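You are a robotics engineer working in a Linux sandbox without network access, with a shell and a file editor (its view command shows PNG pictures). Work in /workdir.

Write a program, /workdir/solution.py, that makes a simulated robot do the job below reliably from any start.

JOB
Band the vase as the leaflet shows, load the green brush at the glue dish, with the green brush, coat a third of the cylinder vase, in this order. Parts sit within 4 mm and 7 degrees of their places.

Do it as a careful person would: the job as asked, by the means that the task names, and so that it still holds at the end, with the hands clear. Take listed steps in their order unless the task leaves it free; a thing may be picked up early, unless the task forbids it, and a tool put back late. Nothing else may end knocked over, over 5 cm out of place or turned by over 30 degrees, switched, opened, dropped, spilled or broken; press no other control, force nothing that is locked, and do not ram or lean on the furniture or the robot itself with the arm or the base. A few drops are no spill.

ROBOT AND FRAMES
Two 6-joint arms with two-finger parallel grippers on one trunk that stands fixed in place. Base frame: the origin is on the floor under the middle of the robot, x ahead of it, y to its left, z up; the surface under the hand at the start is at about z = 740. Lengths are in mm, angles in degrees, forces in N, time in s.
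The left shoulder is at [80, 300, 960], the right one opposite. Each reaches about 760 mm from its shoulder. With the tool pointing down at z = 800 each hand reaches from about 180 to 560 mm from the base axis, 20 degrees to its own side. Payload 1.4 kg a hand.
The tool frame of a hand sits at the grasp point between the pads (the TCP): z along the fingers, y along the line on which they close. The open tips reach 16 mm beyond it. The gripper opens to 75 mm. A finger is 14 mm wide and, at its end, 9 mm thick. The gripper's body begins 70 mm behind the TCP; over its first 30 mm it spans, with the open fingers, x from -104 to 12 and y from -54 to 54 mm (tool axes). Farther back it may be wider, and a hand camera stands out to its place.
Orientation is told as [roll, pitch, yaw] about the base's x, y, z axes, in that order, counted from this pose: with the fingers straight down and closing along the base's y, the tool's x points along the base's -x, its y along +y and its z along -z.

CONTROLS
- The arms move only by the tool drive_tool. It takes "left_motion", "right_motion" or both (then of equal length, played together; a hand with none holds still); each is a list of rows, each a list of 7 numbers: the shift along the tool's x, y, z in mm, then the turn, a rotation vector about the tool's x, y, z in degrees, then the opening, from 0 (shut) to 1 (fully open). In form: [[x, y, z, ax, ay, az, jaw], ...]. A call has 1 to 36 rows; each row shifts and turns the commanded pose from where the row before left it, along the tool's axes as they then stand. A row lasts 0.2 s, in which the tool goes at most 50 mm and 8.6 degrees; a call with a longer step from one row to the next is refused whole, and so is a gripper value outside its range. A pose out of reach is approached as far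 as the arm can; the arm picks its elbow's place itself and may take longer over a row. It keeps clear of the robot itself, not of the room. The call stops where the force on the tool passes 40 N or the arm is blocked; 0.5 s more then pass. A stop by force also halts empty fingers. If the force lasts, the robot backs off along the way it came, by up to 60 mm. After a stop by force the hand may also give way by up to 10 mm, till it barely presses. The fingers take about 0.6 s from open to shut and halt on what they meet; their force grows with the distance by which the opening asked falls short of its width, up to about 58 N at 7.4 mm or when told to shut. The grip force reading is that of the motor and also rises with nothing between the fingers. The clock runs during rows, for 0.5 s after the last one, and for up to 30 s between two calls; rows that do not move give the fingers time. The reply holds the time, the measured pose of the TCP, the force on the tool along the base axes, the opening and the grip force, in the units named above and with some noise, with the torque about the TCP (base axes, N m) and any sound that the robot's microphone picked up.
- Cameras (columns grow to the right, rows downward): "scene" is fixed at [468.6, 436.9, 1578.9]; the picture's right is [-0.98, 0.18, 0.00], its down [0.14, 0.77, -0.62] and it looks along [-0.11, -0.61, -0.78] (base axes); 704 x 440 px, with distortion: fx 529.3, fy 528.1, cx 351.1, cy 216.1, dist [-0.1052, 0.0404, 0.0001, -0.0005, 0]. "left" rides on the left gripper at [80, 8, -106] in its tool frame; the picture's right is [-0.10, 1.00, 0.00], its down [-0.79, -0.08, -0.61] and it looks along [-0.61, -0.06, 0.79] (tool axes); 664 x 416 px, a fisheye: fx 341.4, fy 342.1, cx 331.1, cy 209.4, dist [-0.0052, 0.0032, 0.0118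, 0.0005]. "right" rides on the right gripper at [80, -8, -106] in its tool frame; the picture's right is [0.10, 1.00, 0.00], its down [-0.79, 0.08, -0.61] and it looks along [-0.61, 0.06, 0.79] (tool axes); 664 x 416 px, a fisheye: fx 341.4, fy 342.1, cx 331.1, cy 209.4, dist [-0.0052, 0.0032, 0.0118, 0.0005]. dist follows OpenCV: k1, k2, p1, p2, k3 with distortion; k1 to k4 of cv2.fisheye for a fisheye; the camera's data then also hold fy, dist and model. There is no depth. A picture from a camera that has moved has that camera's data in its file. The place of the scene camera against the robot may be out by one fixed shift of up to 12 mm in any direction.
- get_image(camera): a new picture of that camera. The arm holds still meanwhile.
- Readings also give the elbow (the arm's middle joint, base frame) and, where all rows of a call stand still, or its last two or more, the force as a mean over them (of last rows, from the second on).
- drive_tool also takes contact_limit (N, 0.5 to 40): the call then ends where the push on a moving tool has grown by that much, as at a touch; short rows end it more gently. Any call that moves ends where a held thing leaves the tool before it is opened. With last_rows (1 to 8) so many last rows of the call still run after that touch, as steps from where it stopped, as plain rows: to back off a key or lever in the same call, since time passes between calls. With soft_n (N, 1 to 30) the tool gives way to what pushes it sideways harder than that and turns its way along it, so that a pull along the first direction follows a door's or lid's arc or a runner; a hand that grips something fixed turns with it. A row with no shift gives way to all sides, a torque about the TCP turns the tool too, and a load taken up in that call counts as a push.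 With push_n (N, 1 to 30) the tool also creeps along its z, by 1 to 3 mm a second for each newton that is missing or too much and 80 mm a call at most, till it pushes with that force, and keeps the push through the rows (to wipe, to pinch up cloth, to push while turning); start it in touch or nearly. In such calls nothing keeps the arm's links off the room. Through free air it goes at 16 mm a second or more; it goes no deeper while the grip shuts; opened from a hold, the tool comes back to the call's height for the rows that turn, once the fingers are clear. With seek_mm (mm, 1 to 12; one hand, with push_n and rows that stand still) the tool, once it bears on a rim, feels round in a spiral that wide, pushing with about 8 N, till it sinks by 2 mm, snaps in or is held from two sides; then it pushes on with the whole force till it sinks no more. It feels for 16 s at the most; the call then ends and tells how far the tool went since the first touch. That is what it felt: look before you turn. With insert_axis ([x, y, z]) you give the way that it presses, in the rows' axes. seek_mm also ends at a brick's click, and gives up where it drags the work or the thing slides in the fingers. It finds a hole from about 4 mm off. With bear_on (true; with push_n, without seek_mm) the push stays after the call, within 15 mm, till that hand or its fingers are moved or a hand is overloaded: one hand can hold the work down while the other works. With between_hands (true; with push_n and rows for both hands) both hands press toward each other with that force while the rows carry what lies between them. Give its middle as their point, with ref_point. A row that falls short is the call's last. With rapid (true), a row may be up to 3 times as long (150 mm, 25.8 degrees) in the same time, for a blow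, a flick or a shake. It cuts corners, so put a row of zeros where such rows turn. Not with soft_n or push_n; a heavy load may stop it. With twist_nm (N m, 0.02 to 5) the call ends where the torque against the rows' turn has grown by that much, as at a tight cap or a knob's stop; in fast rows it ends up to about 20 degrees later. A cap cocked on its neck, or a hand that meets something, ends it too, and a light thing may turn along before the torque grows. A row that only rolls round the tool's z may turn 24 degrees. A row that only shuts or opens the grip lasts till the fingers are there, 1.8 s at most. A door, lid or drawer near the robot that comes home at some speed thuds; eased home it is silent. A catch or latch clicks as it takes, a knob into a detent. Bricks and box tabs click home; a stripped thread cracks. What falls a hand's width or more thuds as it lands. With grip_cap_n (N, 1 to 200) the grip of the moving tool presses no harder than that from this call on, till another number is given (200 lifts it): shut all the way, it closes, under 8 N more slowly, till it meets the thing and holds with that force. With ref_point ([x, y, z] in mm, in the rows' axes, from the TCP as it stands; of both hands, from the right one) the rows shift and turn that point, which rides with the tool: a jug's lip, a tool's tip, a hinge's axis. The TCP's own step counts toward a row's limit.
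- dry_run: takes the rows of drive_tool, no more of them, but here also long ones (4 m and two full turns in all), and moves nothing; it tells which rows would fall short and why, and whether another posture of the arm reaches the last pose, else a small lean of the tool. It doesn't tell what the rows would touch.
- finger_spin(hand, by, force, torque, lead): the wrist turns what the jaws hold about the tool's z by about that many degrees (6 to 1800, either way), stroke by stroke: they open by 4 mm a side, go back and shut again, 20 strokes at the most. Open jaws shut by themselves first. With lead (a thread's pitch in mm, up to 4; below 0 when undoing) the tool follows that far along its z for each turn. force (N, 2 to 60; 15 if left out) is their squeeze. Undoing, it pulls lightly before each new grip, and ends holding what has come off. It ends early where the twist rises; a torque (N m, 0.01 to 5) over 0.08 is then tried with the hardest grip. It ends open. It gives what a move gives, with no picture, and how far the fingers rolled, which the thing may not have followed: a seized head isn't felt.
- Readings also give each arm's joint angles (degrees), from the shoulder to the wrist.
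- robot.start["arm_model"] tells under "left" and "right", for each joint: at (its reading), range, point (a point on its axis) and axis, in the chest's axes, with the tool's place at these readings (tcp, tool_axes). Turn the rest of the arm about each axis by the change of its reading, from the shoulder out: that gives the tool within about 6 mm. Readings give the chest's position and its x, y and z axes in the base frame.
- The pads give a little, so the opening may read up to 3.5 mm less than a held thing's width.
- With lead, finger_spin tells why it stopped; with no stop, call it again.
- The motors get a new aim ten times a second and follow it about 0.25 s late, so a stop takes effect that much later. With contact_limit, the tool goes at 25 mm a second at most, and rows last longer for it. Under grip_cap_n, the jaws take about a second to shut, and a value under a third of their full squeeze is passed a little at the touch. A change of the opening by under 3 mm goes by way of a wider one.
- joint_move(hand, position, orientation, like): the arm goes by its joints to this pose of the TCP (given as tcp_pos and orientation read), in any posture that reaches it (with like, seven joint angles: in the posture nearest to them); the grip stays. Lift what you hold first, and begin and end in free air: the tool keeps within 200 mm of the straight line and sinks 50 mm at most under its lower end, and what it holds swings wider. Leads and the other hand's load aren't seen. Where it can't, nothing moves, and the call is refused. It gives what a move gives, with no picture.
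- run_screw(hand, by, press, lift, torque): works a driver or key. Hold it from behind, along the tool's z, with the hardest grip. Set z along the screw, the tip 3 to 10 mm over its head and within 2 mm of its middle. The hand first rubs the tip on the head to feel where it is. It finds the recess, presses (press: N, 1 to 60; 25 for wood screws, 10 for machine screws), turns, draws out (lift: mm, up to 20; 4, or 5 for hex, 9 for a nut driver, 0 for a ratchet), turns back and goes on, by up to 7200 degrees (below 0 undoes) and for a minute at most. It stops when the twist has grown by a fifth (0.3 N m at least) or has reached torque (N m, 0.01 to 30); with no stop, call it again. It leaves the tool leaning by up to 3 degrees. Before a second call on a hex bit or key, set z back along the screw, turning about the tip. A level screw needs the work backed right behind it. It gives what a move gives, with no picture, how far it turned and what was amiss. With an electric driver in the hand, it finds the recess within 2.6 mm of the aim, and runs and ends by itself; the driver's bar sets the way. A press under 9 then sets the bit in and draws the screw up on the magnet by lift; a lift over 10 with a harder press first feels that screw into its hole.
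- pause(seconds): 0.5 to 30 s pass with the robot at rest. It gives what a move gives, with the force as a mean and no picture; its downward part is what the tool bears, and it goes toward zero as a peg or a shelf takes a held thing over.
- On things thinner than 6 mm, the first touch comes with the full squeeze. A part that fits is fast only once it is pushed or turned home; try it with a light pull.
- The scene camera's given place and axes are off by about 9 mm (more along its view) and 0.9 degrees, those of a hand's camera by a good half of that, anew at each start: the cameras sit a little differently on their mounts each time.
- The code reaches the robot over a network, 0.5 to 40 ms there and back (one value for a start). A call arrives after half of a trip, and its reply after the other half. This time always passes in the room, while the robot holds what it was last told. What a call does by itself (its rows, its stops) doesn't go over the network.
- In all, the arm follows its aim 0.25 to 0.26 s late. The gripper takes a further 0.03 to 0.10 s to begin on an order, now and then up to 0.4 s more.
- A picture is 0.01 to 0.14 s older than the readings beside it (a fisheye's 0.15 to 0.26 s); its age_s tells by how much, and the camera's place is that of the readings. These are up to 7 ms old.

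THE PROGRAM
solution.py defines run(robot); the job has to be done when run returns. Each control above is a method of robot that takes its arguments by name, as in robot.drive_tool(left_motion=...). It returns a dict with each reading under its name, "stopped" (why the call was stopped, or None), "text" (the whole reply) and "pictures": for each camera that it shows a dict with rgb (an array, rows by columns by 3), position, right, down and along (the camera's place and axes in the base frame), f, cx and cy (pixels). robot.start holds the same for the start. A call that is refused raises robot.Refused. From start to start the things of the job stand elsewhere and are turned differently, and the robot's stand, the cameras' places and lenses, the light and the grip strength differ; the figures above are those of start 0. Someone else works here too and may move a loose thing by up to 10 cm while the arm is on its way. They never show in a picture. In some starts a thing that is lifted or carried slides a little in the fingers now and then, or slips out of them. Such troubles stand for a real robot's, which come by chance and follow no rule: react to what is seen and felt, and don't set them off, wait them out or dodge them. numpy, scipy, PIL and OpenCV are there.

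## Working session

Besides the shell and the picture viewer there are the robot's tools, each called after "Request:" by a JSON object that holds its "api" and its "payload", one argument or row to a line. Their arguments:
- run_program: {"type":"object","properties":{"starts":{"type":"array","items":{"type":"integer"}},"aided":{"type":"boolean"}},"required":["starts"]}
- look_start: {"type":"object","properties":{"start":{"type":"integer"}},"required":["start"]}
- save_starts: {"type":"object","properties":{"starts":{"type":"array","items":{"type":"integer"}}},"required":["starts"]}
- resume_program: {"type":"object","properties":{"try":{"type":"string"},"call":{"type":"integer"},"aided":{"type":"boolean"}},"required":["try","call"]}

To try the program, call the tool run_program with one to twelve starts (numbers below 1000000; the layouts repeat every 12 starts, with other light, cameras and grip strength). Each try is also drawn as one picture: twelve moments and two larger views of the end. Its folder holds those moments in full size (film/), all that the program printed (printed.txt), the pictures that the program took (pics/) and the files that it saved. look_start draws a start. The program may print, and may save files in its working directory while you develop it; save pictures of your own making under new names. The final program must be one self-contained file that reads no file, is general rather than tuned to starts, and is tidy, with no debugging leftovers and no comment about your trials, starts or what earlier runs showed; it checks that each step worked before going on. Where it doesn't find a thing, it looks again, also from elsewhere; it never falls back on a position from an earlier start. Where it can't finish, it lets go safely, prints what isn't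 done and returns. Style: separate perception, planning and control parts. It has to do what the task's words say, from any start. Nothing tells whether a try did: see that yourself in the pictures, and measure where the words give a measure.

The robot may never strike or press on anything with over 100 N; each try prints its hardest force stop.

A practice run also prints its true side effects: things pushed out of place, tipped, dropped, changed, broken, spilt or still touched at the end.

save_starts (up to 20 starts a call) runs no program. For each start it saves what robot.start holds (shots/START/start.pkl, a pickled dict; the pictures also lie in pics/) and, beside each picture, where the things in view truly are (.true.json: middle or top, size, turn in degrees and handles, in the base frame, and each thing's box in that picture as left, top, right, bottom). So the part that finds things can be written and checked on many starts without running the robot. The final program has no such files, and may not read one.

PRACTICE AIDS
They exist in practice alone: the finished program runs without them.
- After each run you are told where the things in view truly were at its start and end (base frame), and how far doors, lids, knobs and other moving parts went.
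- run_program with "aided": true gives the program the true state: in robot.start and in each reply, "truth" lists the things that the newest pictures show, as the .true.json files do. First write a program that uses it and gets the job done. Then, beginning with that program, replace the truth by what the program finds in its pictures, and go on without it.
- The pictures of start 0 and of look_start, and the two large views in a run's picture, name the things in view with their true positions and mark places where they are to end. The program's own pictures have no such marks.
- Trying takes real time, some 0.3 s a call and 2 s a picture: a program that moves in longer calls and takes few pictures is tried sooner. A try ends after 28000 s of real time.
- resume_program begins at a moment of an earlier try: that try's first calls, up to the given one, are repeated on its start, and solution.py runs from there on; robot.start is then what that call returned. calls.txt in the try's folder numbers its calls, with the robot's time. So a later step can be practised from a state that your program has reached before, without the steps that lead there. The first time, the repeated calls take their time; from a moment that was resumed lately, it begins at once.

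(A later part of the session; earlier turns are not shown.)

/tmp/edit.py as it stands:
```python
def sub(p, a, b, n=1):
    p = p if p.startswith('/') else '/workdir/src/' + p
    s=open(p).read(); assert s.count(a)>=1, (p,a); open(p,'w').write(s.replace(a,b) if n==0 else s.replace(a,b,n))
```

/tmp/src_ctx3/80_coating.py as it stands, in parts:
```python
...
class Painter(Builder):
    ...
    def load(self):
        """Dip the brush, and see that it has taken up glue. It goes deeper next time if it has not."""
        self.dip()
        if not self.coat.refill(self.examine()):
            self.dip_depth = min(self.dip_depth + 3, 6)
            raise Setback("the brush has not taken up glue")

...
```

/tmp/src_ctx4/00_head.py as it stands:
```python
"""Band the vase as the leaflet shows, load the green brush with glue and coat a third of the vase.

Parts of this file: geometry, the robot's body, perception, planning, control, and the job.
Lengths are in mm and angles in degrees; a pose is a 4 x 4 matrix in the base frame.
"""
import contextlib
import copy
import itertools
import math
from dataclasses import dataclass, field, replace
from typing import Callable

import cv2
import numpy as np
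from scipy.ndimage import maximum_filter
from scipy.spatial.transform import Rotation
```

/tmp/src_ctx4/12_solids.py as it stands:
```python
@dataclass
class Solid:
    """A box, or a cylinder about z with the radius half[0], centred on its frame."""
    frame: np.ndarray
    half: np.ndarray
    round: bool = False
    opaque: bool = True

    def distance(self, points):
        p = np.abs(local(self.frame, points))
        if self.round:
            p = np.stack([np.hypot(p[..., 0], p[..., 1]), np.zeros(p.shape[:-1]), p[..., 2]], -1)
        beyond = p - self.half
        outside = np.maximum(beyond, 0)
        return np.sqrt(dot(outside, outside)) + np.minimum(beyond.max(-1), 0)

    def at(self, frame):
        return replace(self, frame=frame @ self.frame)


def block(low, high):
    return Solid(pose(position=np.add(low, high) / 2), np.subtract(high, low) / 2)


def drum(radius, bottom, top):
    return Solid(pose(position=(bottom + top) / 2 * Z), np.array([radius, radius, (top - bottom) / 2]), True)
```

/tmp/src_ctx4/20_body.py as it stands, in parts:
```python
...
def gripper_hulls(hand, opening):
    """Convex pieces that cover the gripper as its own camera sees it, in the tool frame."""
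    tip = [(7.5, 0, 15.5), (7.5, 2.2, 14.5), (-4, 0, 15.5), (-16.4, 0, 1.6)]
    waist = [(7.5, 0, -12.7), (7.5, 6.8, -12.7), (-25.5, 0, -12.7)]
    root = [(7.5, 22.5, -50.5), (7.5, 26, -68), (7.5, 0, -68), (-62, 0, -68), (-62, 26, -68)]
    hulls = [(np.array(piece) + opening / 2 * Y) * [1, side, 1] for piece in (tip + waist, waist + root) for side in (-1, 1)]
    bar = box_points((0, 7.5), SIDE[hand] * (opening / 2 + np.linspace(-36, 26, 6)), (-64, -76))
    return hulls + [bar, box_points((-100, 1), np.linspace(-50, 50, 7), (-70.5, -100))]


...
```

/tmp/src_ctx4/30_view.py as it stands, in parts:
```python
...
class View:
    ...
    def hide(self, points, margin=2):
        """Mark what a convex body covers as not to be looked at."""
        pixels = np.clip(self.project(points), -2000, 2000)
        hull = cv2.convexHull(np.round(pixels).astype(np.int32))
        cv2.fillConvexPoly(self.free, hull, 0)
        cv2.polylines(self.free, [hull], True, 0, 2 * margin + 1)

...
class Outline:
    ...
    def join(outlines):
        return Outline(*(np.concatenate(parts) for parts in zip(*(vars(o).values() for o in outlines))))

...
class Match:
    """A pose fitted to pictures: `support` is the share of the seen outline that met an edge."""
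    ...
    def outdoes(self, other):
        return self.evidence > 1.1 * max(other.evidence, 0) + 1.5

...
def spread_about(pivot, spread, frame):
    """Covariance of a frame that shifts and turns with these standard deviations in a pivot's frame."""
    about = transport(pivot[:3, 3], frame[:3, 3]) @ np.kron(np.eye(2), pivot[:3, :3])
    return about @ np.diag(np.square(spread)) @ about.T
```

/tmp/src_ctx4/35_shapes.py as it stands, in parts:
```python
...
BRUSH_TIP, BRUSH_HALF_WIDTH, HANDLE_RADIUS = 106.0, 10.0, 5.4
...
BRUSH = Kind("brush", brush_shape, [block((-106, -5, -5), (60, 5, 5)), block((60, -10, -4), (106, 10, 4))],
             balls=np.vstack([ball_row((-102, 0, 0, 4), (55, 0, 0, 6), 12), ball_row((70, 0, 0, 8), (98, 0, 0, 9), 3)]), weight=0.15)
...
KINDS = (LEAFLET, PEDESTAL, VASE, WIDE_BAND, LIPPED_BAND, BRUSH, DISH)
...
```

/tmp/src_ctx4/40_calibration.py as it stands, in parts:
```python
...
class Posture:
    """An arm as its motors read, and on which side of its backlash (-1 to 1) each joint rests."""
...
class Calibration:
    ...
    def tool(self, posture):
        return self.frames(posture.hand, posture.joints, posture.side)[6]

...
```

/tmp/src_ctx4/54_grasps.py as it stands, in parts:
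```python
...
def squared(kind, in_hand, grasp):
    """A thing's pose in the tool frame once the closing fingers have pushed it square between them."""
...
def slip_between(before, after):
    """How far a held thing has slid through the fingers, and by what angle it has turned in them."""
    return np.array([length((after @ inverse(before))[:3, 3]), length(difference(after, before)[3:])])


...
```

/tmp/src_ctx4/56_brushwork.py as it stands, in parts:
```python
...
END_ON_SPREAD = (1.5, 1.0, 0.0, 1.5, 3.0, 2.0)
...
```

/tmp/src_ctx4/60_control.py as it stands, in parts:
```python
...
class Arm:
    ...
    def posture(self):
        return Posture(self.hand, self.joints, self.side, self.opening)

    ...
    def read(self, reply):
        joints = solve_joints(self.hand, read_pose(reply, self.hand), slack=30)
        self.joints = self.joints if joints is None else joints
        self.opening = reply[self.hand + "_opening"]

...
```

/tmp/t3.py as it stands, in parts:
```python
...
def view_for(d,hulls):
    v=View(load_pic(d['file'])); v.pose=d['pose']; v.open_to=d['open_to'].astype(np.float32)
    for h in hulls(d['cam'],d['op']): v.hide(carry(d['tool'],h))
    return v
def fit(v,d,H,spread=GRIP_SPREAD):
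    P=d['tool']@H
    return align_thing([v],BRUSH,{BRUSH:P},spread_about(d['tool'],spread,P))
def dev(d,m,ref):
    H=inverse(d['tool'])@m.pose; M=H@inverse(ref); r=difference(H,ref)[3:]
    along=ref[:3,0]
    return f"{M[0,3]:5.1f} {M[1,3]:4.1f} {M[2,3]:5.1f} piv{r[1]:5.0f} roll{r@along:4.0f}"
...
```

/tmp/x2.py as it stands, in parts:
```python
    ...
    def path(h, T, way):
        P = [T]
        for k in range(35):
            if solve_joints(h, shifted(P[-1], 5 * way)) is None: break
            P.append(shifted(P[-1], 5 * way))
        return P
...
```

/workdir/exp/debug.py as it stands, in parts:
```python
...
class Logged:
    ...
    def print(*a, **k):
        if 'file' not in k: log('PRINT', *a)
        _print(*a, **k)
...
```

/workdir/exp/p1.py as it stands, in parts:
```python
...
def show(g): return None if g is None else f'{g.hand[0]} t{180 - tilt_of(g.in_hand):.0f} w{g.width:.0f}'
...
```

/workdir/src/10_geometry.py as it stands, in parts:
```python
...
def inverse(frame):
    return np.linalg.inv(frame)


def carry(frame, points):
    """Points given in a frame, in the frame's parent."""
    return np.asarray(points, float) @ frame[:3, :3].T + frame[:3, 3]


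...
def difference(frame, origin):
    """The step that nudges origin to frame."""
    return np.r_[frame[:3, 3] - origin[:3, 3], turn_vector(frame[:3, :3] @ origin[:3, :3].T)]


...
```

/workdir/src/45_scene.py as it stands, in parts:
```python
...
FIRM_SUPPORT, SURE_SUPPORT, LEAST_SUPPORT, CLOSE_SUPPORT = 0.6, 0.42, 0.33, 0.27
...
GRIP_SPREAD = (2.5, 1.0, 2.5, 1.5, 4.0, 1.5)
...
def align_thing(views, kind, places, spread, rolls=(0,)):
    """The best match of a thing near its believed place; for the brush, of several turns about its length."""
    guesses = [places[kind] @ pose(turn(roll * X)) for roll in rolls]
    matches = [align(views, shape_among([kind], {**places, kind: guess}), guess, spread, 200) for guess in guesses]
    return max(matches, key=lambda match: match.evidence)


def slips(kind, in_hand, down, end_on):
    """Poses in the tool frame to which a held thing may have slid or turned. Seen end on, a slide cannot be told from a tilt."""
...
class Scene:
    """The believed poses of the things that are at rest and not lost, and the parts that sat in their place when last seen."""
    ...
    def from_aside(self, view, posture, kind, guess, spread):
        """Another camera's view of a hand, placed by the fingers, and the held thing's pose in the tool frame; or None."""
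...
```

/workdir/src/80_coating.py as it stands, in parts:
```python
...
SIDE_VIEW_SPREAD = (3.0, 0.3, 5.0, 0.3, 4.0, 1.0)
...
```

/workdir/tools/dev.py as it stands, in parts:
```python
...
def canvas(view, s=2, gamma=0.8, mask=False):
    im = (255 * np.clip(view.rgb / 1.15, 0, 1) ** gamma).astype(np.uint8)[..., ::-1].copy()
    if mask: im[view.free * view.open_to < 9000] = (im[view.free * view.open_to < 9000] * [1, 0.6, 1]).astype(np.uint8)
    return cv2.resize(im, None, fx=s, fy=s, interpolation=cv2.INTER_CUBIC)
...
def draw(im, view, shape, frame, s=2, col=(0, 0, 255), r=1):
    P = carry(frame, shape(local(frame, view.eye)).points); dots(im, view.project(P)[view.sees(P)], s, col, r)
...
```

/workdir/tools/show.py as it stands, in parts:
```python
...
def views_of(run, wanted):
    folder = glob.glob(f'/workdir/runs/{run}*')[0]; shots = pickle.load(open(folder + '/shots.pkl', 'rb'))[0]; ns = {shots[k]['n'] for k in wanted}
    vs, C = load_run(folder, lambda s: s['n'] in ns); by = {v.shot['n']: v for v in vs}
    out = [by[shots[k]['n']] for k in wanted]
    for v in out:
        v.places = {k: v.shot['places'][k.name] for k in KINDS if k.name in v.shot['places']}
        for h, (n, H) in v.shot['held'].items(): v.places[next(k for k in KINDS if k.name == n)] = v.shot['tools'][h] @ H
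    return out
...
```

```bash
cd /workdir; cat > /tmp/t4.py <<'EOF'
exec(open('/tmp/t3.py').read().split("if __name__")[0])
def est(v,d,guess,doubt):
    best=fit(v,d,guess)
    for _ in range(3):
        if best.support>FIRM_SUPPORT: break
        start=inverse(d['tool'])@best.pose if best.support>CLOSE_SUPPORT else guess
        if doubt>1: start=squared(BRUSH,start,None)
        rival=max((fit(v,d,s) for s in slips(BRUSH,start,-d['tool'][2,:3],False)),key=lambda m:m.evidence)
        if not rival.outdoes(best) or (doubt and rival.support<FIRM_SUPPORT and best.support>LEAST_SUPPORT): break
        best=rival
    return best
eps=[]
for d in data:
    if not eps or eps[-1][0]['first'] is not d['first'] and not np.allclose(eps[-1][0]['first'],d['first']): eps.append([])
    eps[-1].append(d)
for ep in eps[int(sys.argv[1])::2]:
    lines=[f"{d['run'][2:]:11s} {d['k']:3d} {'F' if d['first'][0,0]>0 else 'B'}" for d in ep]; big=[False]*len(ep)
    for hulls,sq,doubt in ((old_hulls,0,0),(old_hulls,1,2),(new_hulls,1,2)):
        H=ep[0]['first']
        for i,d in enumerate(ep):
            v=view_for(d,hulls); m=est(v,d,squared(BRUSH,H,None) if sq else H,doubt)
            if m.support>CLOSE_SUPPORT: H=inverse(d['tool'])@m.pose
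            lines[i]+=f" | {m.support:.2f}/{m.seen:2d} {dev(d,m,d['first'])}"
            s=slip_between(d['first'],H); big[i]|= s[0]>8 or s[1]>9
    if any(big): print('\n'.join(lines),flush=True)
EOF
(OMP_NUM_THREADS=1 python /tmp/t4.py 0 > /tmp/o0 & OMP_NUM_THREADS=1 python /tmp/t4.py 1 > /tmp/o1; wait); sort -k1,1 -k2,2n /tmp/o0 /tmp/o1
```

```text
0_start100   57 F | 0.61/38  -1.1  0.1  -1.0 piv   -3 roll   1 | 0.61/38  -1.1  0.1  -1.0 piv   -3 roll   1 | 0.64/43  -0.8  0.4   0.4 piv   -1 roll   2
0_start100   58 F | 0.48/39   3.6  0.8  -7.5 piv    5 roll  32 | 0.40/38   0.6 -0.6  -3.6 piv    0 roll   2 | 0.40/43   0.8 -0.5  -3.3 piv    1 roll   2
0_start100   59 F | 0.58/47 -18.8  3.9   4.4 piv   24 roll  30 | 0.54/38   1.0 -0.6  -4.8 piv    0 roll   2 | 0.56/43   0.7 -0.3  -3.2 piv    1 roll   3
0_start100   60 F | 0.54/65 -32.7  9.4  16.2 piv   23 roll  47 | 0.52/36   0.9  0.1  -4.2 piv   -4 roll   2 | 0.63/46   0.8  0.4  -2.8 piv   -3 roll   3
0_start102  140 F | 0.60/40   0.4 -0.2  -1.8 piv   -1 roll  -1 | 0.60/40   0.4 -0.2  -1.8 piv   -1 roll  -1 | 0.57/44   0.4 -0.2  -1.7 piv   -1 roll  -0
0_start102  141 F | 0.56/37   6.1  1.7  -0.1 piv    4 roll  29 | 0.49/38   3.0  0.1   0.2 piv   -1 roll  -2 | 0.43/42   2.3 -0.0   0.1 piv   -2 roll  -1
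0_start104   55 B | 0.86/40   3.6 -0.4  -6.1 piv    9 roll  -0 | 0.86/40   3.6 -0.4  -6.1 piv    9 roll  -0 | 0.71/51   3.8 -0.6  -9.3 piv    4 roll  -0
0_start104   56 B | 0.92/43   2.8 -0.5  -6.1 piv   11 roll  -0 | 0.86/42   3.3 -0.5  -7.4 piv    8 roll  -1 | 0.77/50   6.3 -0.8 -11.3 piv    1 roll  -0
0_start104   58 B | 0.93/43   2.0 -0.6  -7.4 piv   11 roll  -1 | 0.87/42   2.7 -0.6  -9.7 piv    7 roll  -1 | 0.72/50   5.4 -1.1 -14.1 piv    0 roll  -1
0_start104   59 B | 0.72/45   1.8 -1.4  -9.1 piv    7 roll  -1 | 0.65/49   2.9 -1.2  -9.9 piv    6 roll  -1 | 0.68/49   4.6 -1.6 -13.1 piv    1 roll  -1
0_start104   72 F | 0.61/41   0.9 -2.3  -2.0 piv    0 roll -29 | 0.50/40  -1.0 -0.1  -0.6 piv   -1 roll  -0 | 0.49/44  -0.4  0.1   0.0 piv    0 roll  -0
0_start104   73 F | 0.55/40   1.4 -2.2  -2.2 piv    1 roll -28 | 0.47/39  -1.6 -0.2  -0.5 piv   -2 roll  -0 | 0.47/44  -0.9 -0.0   0.3 piv   -0 roll  -1
0_start97    62 F | 0.62/45  -2.4 -0.1   1.6 piv   -0 roll  -0 | 0.62/45  -2.4 -0.1   1.6 piv   -0 roll  -0 | 0.63/46  -2.4 -0.2   1.5 piv   -0 roll  -0
0_start97    63 F | 0.64/47   0.2 -1.2  -0.3 piv  -14 roll -15 | 0.63/47   0.1 -1.2  -0.1 piv  -15 roll -15 | 0.62/50  -0.4 -0.3   0.7 piv  -15 roll  -0
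0_start97   192 B | 0.91/33  -1.1 -4.7  -7.7 piv   10 roll  15 | 0.90/34  -2.9 -0.0  -7.7 piv   11 roll  -0 | 0.89/34  -1.4 -4.6  -7.7 piv   10 roll  14
0_start97   193 B | 0.81/32  -1.7 -4.7 -10.0 piv    9 roll  15 | 0.77/33  -2.9 -0.2  -9.7 piv   10 roll  -0 | 0.83/34  -2.1 -4.5  -9.9 piv    9 roll  14
0_start97   198 F | 0.53/40  -0.2  0.0  -0.2 piv    0 roll  -1 | 0.53/40  -0.2  0.0  -0.2 piv    0 roll  -1 | 0.57/44  -0.0  0.0  -0.4 piv    0 roll  -1
0_start97   199 F | 0.57/40   2.7 -1.2  -2.6 piv    3 roll -16 | 0.49/40  -0.8 -0.6   1.0 piv   -0 roll  -2 | 0.49/41  -0.4 -0.4   0.2 piv    0 roll  -2
0_start99    96 F | 0.56/44   1.9  6.5   1.4 piv    1 roll  45 | 0.47/42   1.3 -0.9  -0.2 piv    2 roll   0 | 0.48/47   1.1 -0.9  -1.4 piv   -1 roll   0
0_start99    97 F | 0.63/47   1.9  6.3   6.1 piv    3 roll  44 | 0.69/44   1.5  6.6   8.6 piv    4 roll  44 | 0.67/52  -0.5  4.6   6.5 piv   -3 roll  32
8_start86   142 B | 0.78/32  -0.2  0.5  -0.5 piv    1 roll   0 | 0.78/32  -0.2  0.5  -0.5 piv    1 roll   0 | 0.75/43  -0.6  0.3  -0.6 piv    2 roll   1
8_start86   143 B | 0.83/31   1.2  0.6  -3.7 piv    5 roll   0 | 0.84/31   1.2  0.5  -3.7 piv    5 roll   0 | 0.74/39   0.4  0.3  -3.5 piv    5 roll   1
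8_start86   145 B | 0.86/35 -11.9  0.6   2.4 piv   27 roll   1 | 0.49/33   0.4  0.3  -3.0 piv    4 roll   1 | 0.58/43  -0.1  0.3  -2.4 piv    3 roll   1
8_start86   147 B | 0.84/34 -12.5  1.5   1.6 piv   28 roll   1 | 0.82/31  -0.8  0.3  -5.4 piv    6 roll   1 | 0.77/42  -0.9  0.2  -5.1 piv    6 roll   1
8_start86   152 B | 0.74/35   1.0 -0.9   1.3 piv    2 roll   0 | 0.74/35   1.0 -0.9   1.3 piv    2 roll   0 | 0.74/46   0.5 -0.9  -0.1 piv    0 roll  -0
8_start86   153 B | 0.94/37  -1.8 -0.3   4.6 piv   20 roll   1 | 0.94/36  -1.6 -0.4   3.5 piv   17 roll   0 | 0.84/47  -1.1 -1.1  -1.5 piv   10 roll   1
8_start86   155 B | 0.86/38  -1.7 -0.2   4.8 piv   20 roll   1 | 0.86/35  -0.8 -0.4   2.9 piv   16 roll   0 | 0.76/47  -1.4 -1.0  -2.8 piv   10 roll   1
8_start86   158 B | 0.74/45 -16.3 -0.1  11.3 piv   11 roll   1 | 0.69/44 -19.6 -0.0  10.0 piv   14 roll   0 | 0.80/40  -8.9  0.1   0.6 piv  -19 roll   1
8_start86   160 B | 0.65/42 -17.0  0.3   9.8 piv   11 roll   1 | 0.69/44 -20.1  0.4   8.2 piv   13 roll  -0 | 0.79/42 -10.6 -0.7   2.4 piv  -19 roll   1
8_start86   168 B | 0.63/41   0.5 -0.2  -1.8 piv    1 roll   0 | 0.63/41   0.5 -0.2  -1.8 piv    1 roll   0 | 0.65/50   2.3 -0.3  -1.6 piv   -2 roll   0
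8_start86   169 B | 0.61/39   2.1 -0.4  -2.1 piv    1 roll   1 | 0.71/39  -0.3 -0.1   1.9 piv   16 roll   1 | 0.70/43   1.7 -0.1   2.3 piv   15 roll   3
8_start86   186 F | 0.65/39  -0.0 -0.3  -2.2 piv   -3 roll   0 | 0.65/39  -0.0 -0.3  -2.2 piv   -3 roll   0 | 0.65/42  -0.0 -0.3  -2.6 piv   -3 roll   0
8_start86   187 F | 0.65/38  -0.9 -3.1   0.9 piv   -7 roll -30 | 0.63/38  -0.6 -3.1   0.4 piv   -6 roll -30 | 0.55/41  -0.6 -0.5  -0.3 piv   -5 roll   0
8_start88    61 F | 0.52/39   1.0 -0.2  -0.3 piv    4 roll  -0 | 0.52/39   1.0 -0.2  -0.3 piv    4 roll  -0 | 0.51/43   0.2 -0.6  -1.9 piv    0 roll  -0
8_start88    62 F | 0.53/39   3.1 -0.8  -1.3 piv    8 roll   0 | 0.56/39   3.2 -0.8  -1.4 piv    8 roll   0 | 0.54/43   2.4 -1.0  -3.4 piv    4 roll  -0
8_start88    64 F | 0.48/41   3.7  1.1  -2.3 piv    8 roll  15 | 0.46/38   2.0 -0.2  -3.8 piv    4 roll   2 | 0.45/44   1.4 -0.0  -5.0 piv    1 roll   1
8_start88    71 F | 0.60/36   7.9 -0.2  -9.2 piv   -0 roll  -1 | 0.60/36   7.9 -0.2  -9.3 piv   -0 roll  -1 | 0.45/45  -0.5  1.0   2.0 piv   -2 roll  -0
8_start88    72 F | 0.64/38   7.4  0.1  -8.7 piv   -1 roll  -1 | 0.69/36   7.4  0.3  -7.9 piv   -0 roll  -1 | 0.62/44   6.7  0.5  -6.3 piv   -0 roll  -1
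8_start89   130 F | 0.44/37   0.4 -2.3  -0.9 piv   -1 roll -46 | 0.44/37   0.5 -2.3  -0.9 piv   -1 roll -46 | 0.36/40   0.4 -0.2  -1.1 piv   -0 roll  -0
8_start89   131 F | 0.52/36   2.0 -1.9  -2.8 piv    0 roll -45 | 0.52/36   2.0 -1.9  -2.6 piv    1 roll -45 | 0.39/39   2.1  0.0  -3.4 piv    1 roll   0
8_start92    57 B | 0.64/51   7.0 -0.5  -4.5 piv   -0 roll  -0 | 0.64/51   7.0 -0.5  -4.5 piv   -0 roll  -0 | 0.62/58   6.8 -0.5  -4.5 piv   -0 roll  -0
8_start92    58 B | 0.88/43  10.4 -0.5 -11.1 piv    1 roll  -0 | 0.88/42  10.3 -0.5 -11.3 piv    2 roll  -0 | 0.82/52   8.8 -0.5 -12.3 piv    2 roll  -1
8_start93    52 F | 0.58/41  -0.5 -1.1   0.5 piv   -0 roll -15 | 0.53/38  -0.1 -0.1  -0.3 piv   -0 roll  -0 | 0.60/43  -0.9 -1.0   1.3 piv   -0 roll -16
8_start93    53 F | 0.63/38   0.3 -1.2  -0.4 piv    0 roll -15 | 0.59/39  -0.5 -0.0   0.6 piv   -0 roll  -0 | 0.64/41   0.2 -1.2  -0.3 piv    0 roll -15
8_start93    81 F | 0.49/40  -3.1 -0.8  -0.0 piv   -6 roll  -0 | 0.49/40  -3.1 -0.8  -0.0 piv   -6 roll  -0 | 0.38/43  -1.0 -0.4   0.3 piv   -2 roll  -0
8_start93    82 F | 0.47/43  -3.9 -0.7   4.1 piv   -4 roll   0 | 0.46/43  -3.7 -0.7   4.0 piv   -4 roll   0 | 0.50/46  -3.6 -0.3   6.3 piv   -2 roll  -0
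8_start93    85 F | 0.50/42  -2.1  0.2   4.2 piv   -1 roll  15 | 0.41/45  -3.5 -0.8   1.3 piv   -6 roll   0 | 0.44/47  -4.1 -0.8   6.9 piv   -2 roll  -0
8_start95    64 F | 0.59/45  -0.8  5.8   0.1 piv   -4 roll  31 | 0.40/43   0.1 -0.6  -2.9 piv   -3 roll  -0 | 0.41/49  -0.6 -0.6  -2.4 piv   -5 roll  -0
8_start95    65 F | 0.61/46  -1.4  6.0   4.0 piv   -6 roll  32 | 0.64/43   0.1  5.9  -0.5 piv   -8 roll  31 | 0.60/45   0.2 -1.1  -2.9 piv   -9 roll   0
```

```bash
cd /workdir; cat > /tmp/t5.py <<'EOF'
exec(open('/tmp/t4.py').read().split("eps=[]")[0])
tiles=[]
for run,ks in (('040_start104',(55,56)),('038_start86',(152,153,155,158)),('038_start92',(57,58))):
    ep=[d for d in data if d['run']==run and d['k'] in ks]
    ims=[]
    for hulls,col in ((old_hulls,(0,0,255)),(new_hulls,(255,0,255))):
        H=ep[0]['first']
        for i,d in enumerate(ep):
            v=view_for(d,hulls); m=est(v,d,squared(BRUSH,H,None),2); H=inverse(d['tool'])@m.pose
        v=view_for(d,lambda *a:[]); im=canvas(v,2,gamma=0.6); draw(im,v,BRUSH.shape,m.pose,2,col,1.3); ims.append(im[:760,520:800]); print(run,H[:3,3],H[:3,0])
    tiles+=ims
cv2.imwrite('/tmp/a.png',np.hstack(tiles))
EOF
OMP_NUM_THREADS=1 python /tmp/t5.py
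```

```text
040_start104 [-6.43 -0.57 13.24] [-0.94  0.01  0.33]
040_start104 [-6.12 -1.01  7.87] [-0.98 -0.01  0.2 ]
038_start86 [-19.07   0.01  15.21] [-0.94  0.04  0.35]
038_start86 [-11.29   0.24   5.21] [-0.98  0.01 -0.22]
038_start92 [-7.19 -0.4   5.59] [-0.98  0.01  0.19]
038_start92 [-8.47 -0.56  4.78] [-0.98  0.01  0.2 ]
```

View /tmp/a.png

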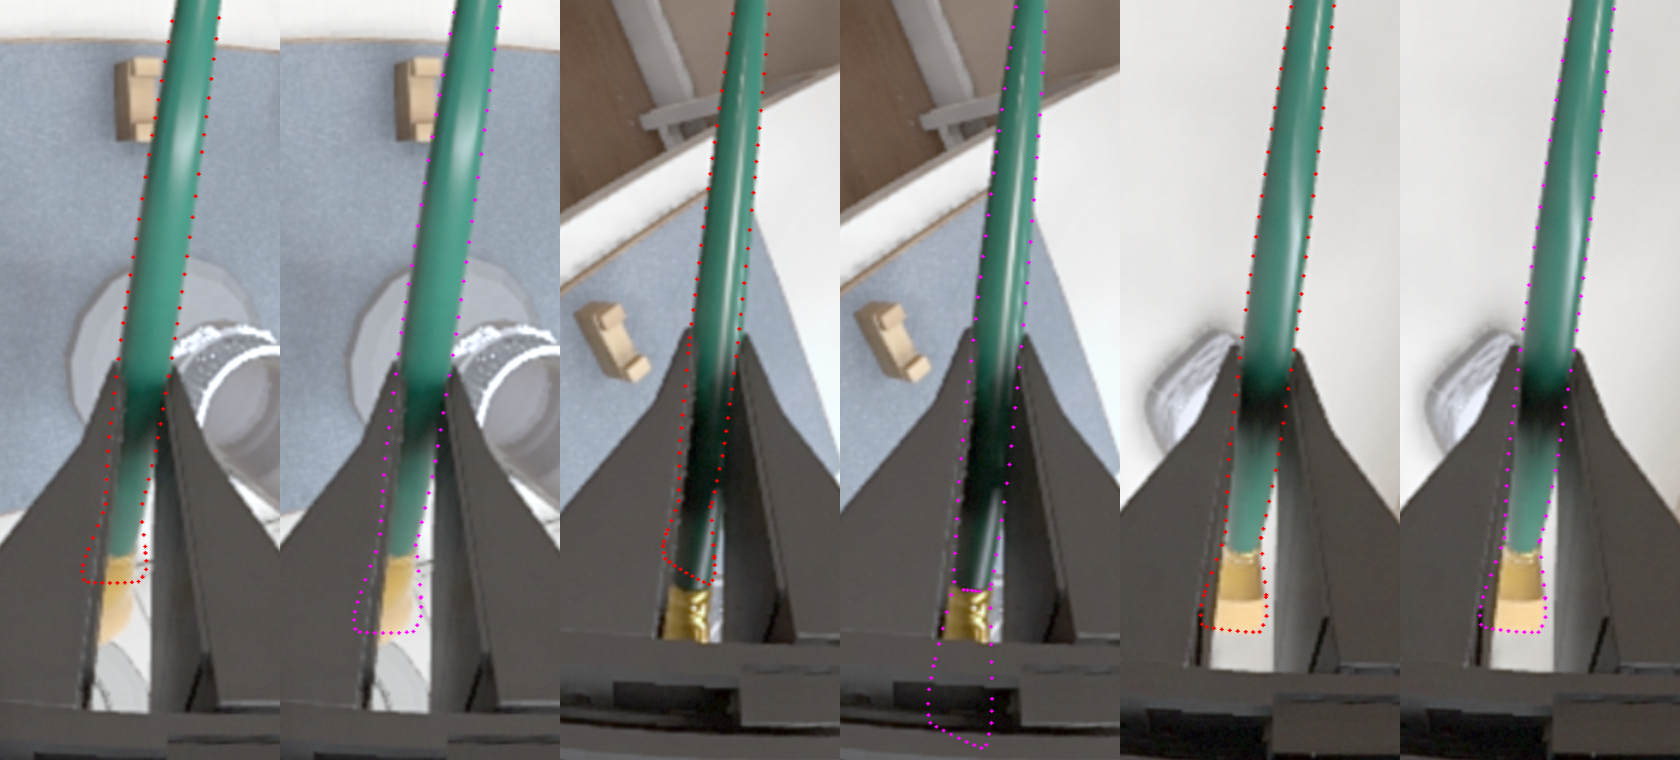

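```bash
cd /workdir; cp -r src /tmp/src_040; python - <<'EOF'
exec(open('/workdir/tools/edit.py').read())
sub('20_body', """    waist = [(7.5, 0, -12.7), (7.5, 6.8, -12.7), (-25.5, 0, -12.7)]
    root = [(7.5, 22.5, -50.5), (7.5, 26, -68), (7.5, 0, -68), (-62, 0, -68), (-62, 26, -68)]""",
"""    waist = [(7.5, 1.3, -12.7), (7.5, 6.8, -12.7), (-25.5, 0.5, -12.7)]
    root = [(7.5, 22.5, -50.5), (7.5, 26, -68), (7.5, 4.2, -68), (-62, 2.8, -68), (-62, 26, -68)]""")
EOF
cat tools/edit.py; grep -n "waist" src/20_body.py
cat > /tmp/t1.py <<'EOF'
exec(open('/workdir/tools/show.py').read().split("if __name__")[0])
tiles=[]
for run,n in (('040_start100',57),('040_start97',83),('040_start99',70),('040_start99',20)):
    v=views_of(run,[n])[0]
    im=canvas(v,2,mask=True,gamma=0.6); tiles.append(im[280:800,330:1030]); print(v.posture.opening)
cv2.imwrite('/tmp/a.png',np.vstack([np.hstack(tiles[:2]),np.hstack(tiles[2:])]))
EOF
OMP_NUM_THREADS=1 python /tmp/t1.py
```

```text
def sub(p, a, b, n=1):
    p = p if p.startswith('/') else '/workdir/src/' + p
    s=open(p).read(); assert s.count(a)>=1, (p,a); open(p,'w').write(s.replace(a,b) if n==0 else s.replace(a,b,n))
105:    waist = [(7.5, 0, -12.7), (7.5, 6.8, -12.7), (-25.5, 0, -12.7)]
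107:    hulls = [(np.array(piece) + opening / 2 * Y) * [1, side, 1] for piece in (tip + waist, waist + root) for side in (-1, 1)]
8.4
8.9
7.2
74.9Traceback (most recent call last):
  File "<stdin>", line 2, in <module>
  File "<string>", line 3, in sub
FileNotFoundError: [Errno 2] No such file or directory: '/workdir/src/20_body'
```

View /tmp/a.png

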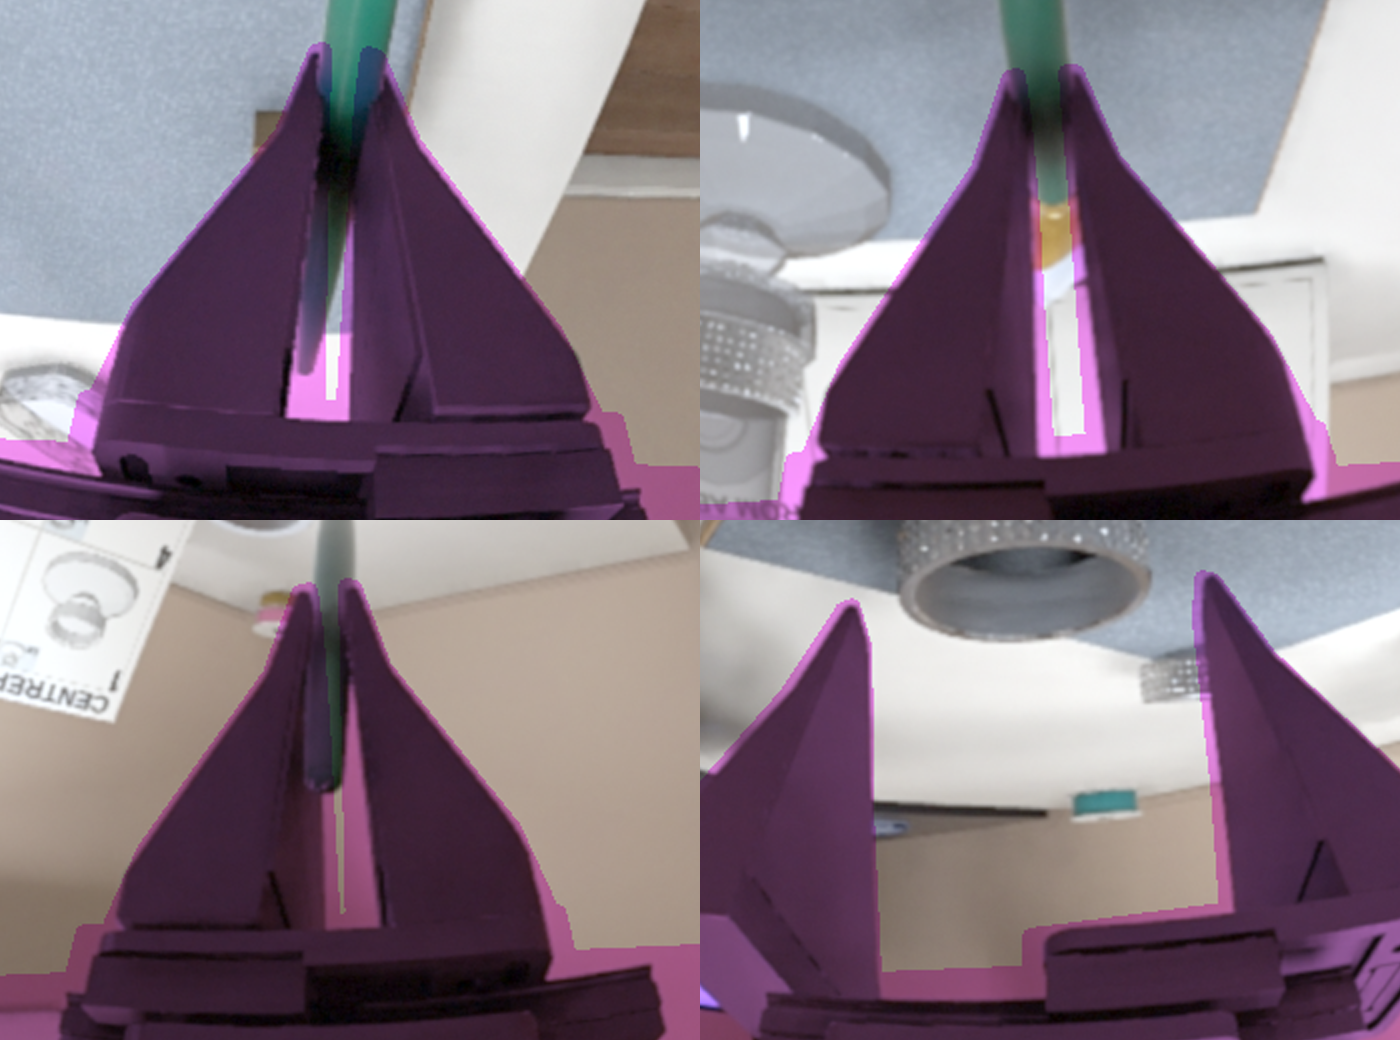

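```bash
cd /workdir; python - <<'EOF'
exec(open('/workdir/tools/edit.py').read())
sub('20_body.py', """    waist = [(7.5, 0, -12.7), (7.5, 6.8, -12.7), (-25.5, 0, -12.7)]
    root = [(7.5, 22.5, -50.5), (7.5, 26, -68), (7.5, 0, -68), (-62, 0, -68), (-62, 26, -68)]""",
"""    waist = [(7.5, 1.5, -12.7), (7.5, 6.8, -12.7), (-25.5, 0.3, -12.7)]
    root = [(7.5, 22.5, -50.5), (7.5, 26, -68), (7.5, 4.5, -68), (-62, 1.8, -68), (-62, 26, -68)]""")
EOF
OMP_NUM_THREADS=1 python /tmp/t1.py
```

```text
8.4
8.9
7.2
74.9
```

View /tmp/a.png

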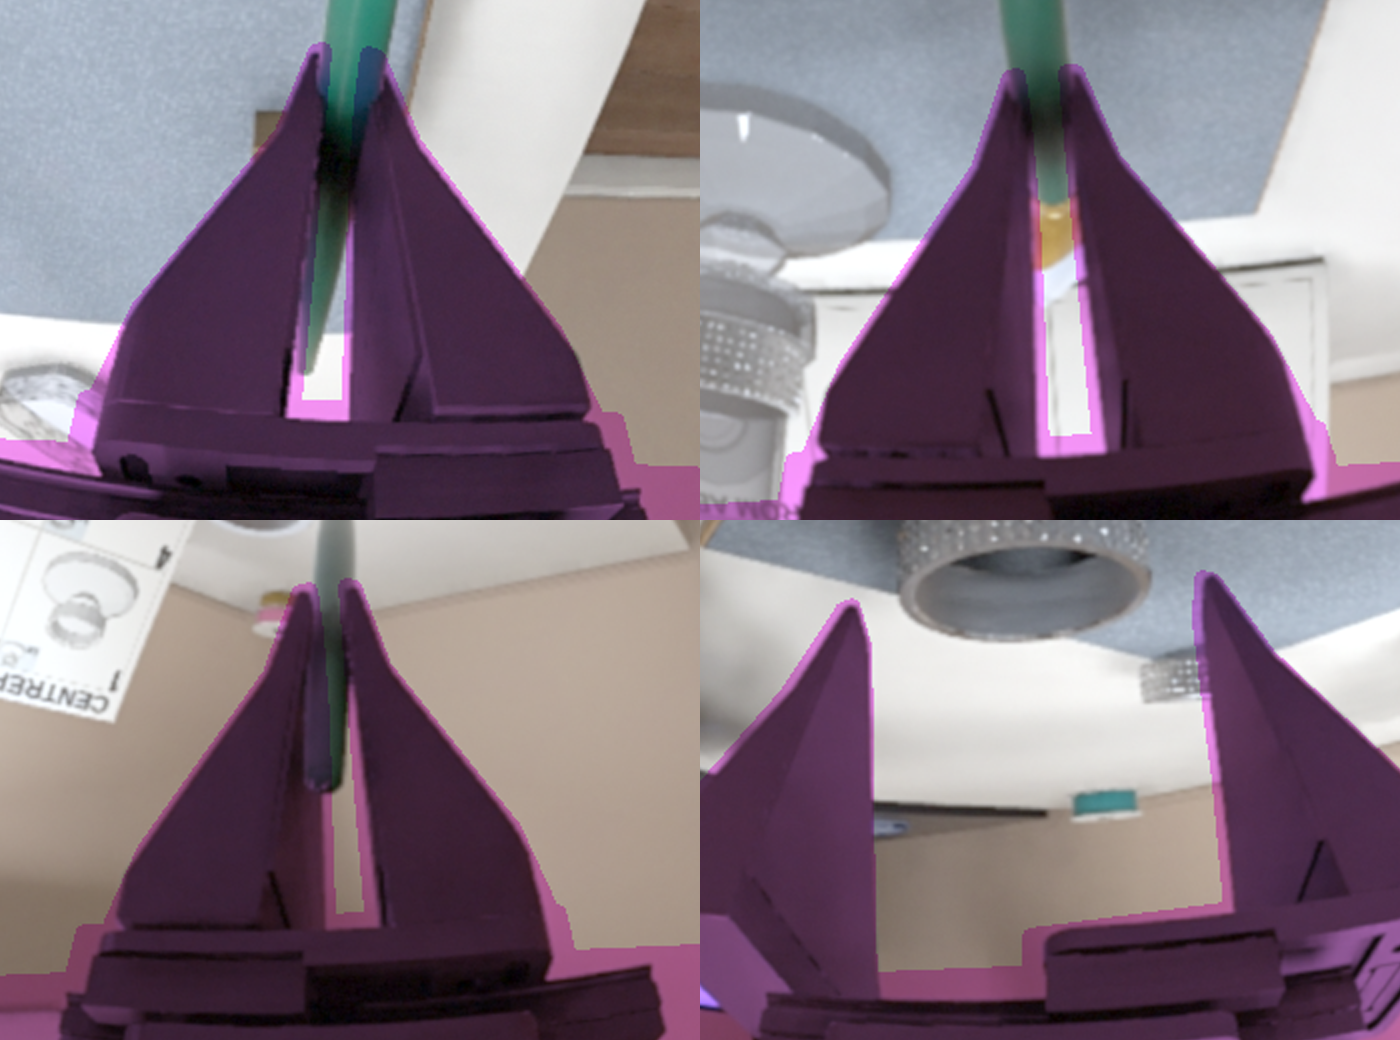

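```bash
cd /workdir; sed -i 's/(-62, 1.8, -68)/(-62, 1.5, -68)/' src/20_body.py; cat tools/debug.py 2>/dev/null | head -80; cat tools/mk.sh; cat > /tmp/t6.py <<'EOF'
exec(open('/workdir/tools/show.py').read().split("if __name__")[0])
new_hulls=gripper_hulls
ns={}; exec(open('/tmp/src_040/00_head.py').read()+open('/tmp/src_040/10_geometry.py').read()+open('/tmp/src_040/12_solids.py').read()+open('/tmp/src_040/20_body.py').read(),ns); old_hulls=ns['gripper_hulls']
def remask(v,hulls):
    v.free[:]=0; v.free[2:-2,2:-2]=1
    for h in hulls(v.cam,v.posture.opening): v.hide(carry(v.shot['tools'][v.cam],h))
res={}
for folder in sorted(glob.glob('/workdir/runs/040_*'))[int(sys.argv[1])::2]:
    shots=pickle.load(open(folder+'/shots.pkl','rb'))[0]; run=os.path.basename(folder)
    pen=[k for k,s in enumerate(shots) if s['cam'] in s['held'] and s['held'][s['cam']][0]=='brush' and abs(s['held'][s['cam']][1][2,0])>0.9][::4]
    part=[k for k,s in enumerate(shots) if s['cam'] in s['held'] and s['held'][s['cam']][0]!='brush'][::3]
    side=[k for k,s in enumerate(shots) if s['cam']=='right' and s['held'].get('left',('',))[0]=='brush' and 'right' not in s['held'] and 'examine' in str(s['label'])]
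    for name,ks in (('pen',pen),('part',part),('side',side)):
      for k,v in zip(ks,views_of(run,ks)):
        hand='left' if name=='side' else v.cam
        kind=next(q for q in KINDS if q.name==v.shot['held'][hand][0]); H=v.shot['held'][hand][1]; T=v.shot['tools'][hand]; out=[]
        for hulls in (old_hulls,new_hulls):
            remask(v,hulls); gripper_hulls=hulls
            if name=='side':
                S=Scene(); S.calibration=v.cal; P=Posture(**v.shot['postures']['left']); P0=v.cal.tool(P)
                r=S.from_aside(v,P,BRUSH,H,SIDE_VIEW_SPREAD); out.append(Match(r[1],1,1) if r else Match(H))
            else:
                sp=END_ON_SPREAD if name=='pen' else GRIP_SPREAD
                m=align_thing([v],kind,{**v.places,kind:T@H},spread_about(T,sp,T@H)); m.pose=inverse(T)@m.pose; out.append(m)
        gripper_hulls=new_hulls
        tip=BRUSH_TIP*X if kind is BRUSH else 0*X
        res.setdefault(name,[]).append(np.r_[out[0].support,out[1].support,out[0].seen,out[1].seen,carry(out[1].pose,tip)-carry(out[0].pose,tip),difference(out[1].pose,out[0].pose)[3:]])
for n,r in res.items():
    r=np.array(r); print(n,len(r),'\n mean',r.mean(0),'\n sd  ',r.std(0),'\n max ',abs(r).max(0))
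EOF
(OMP_NUM_THREADS=1 python /tmp/t6.py 0 > /tmp/o0 2>&1 & OMP_NUM_THREADS=1 python /tmp/t6.py 1 > /tmp/o1 2>&1; wait); cat /tmp/o0 /tmp/o1
```

```text
#!/bin/bash
# mk.sh 'python lines to append'  -> debug solution.py
cd /workdir; printf '%s\n' "$@" > /tmp/extra.py; python tools/build.py exp/debug.py /tmp/extra.py && python -m pyflakes solution.py 2>/dev/null | head; python -c "compile(open('/workdir/solution.py').read(), 's', 'exec')"
pen 102 
 mean [ 0.64  0.66 45.11 50.32  0.05  0.01  0.01  0.01  0.01  0.02] 
 sd   [0.08 0.08 3.97 2.96 1.18 0.56 0.26 0.24 0.4  0.61] 
 max  [ 0.84  0.83 61.   57.    9.11  3.43  1.63  1.39  2.38  2.94]
part 36 
 mean [ 0.58  0.58 72.11 72.11  0.   -0.   -0.    0.    0.   -0.  ] 
 sd   [ 0.11  0.11 21.16 21.16  0.    0.    0.01  0.    0.    0.  ] 
 max  [  0.78   0.78 125.   125.     0.02   0.01   0.04   0.01   0.01   0.  ]
pen 94 
 mean [ 0.65  0.65 46.28 51.18  0.   -0.03  0.02  0.02  0.01  0.1 ] 
 sd   [0.09 0.09 3.93 3.54 1.12 0.29 0.32 0.18 0.53 0.82] 
 max  [ 0.85  0.85 55.   60.    6.    1.12  1.48  0.99  2.11  4.09]
part 35 
 mean [ 0.59  0.59 73.23 73.46  0.01 -0.01 -0.01  0.01  0.    0.  ] 
 sd   [ 0.09  0.09 15.34 15.08  0.04  0.04  0.07  0.05  0.02  0.02] 
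 max  [ 0.79  0.79 92.   92.    0.26  0.24  0.41  0.31  0.1   0.13]
```

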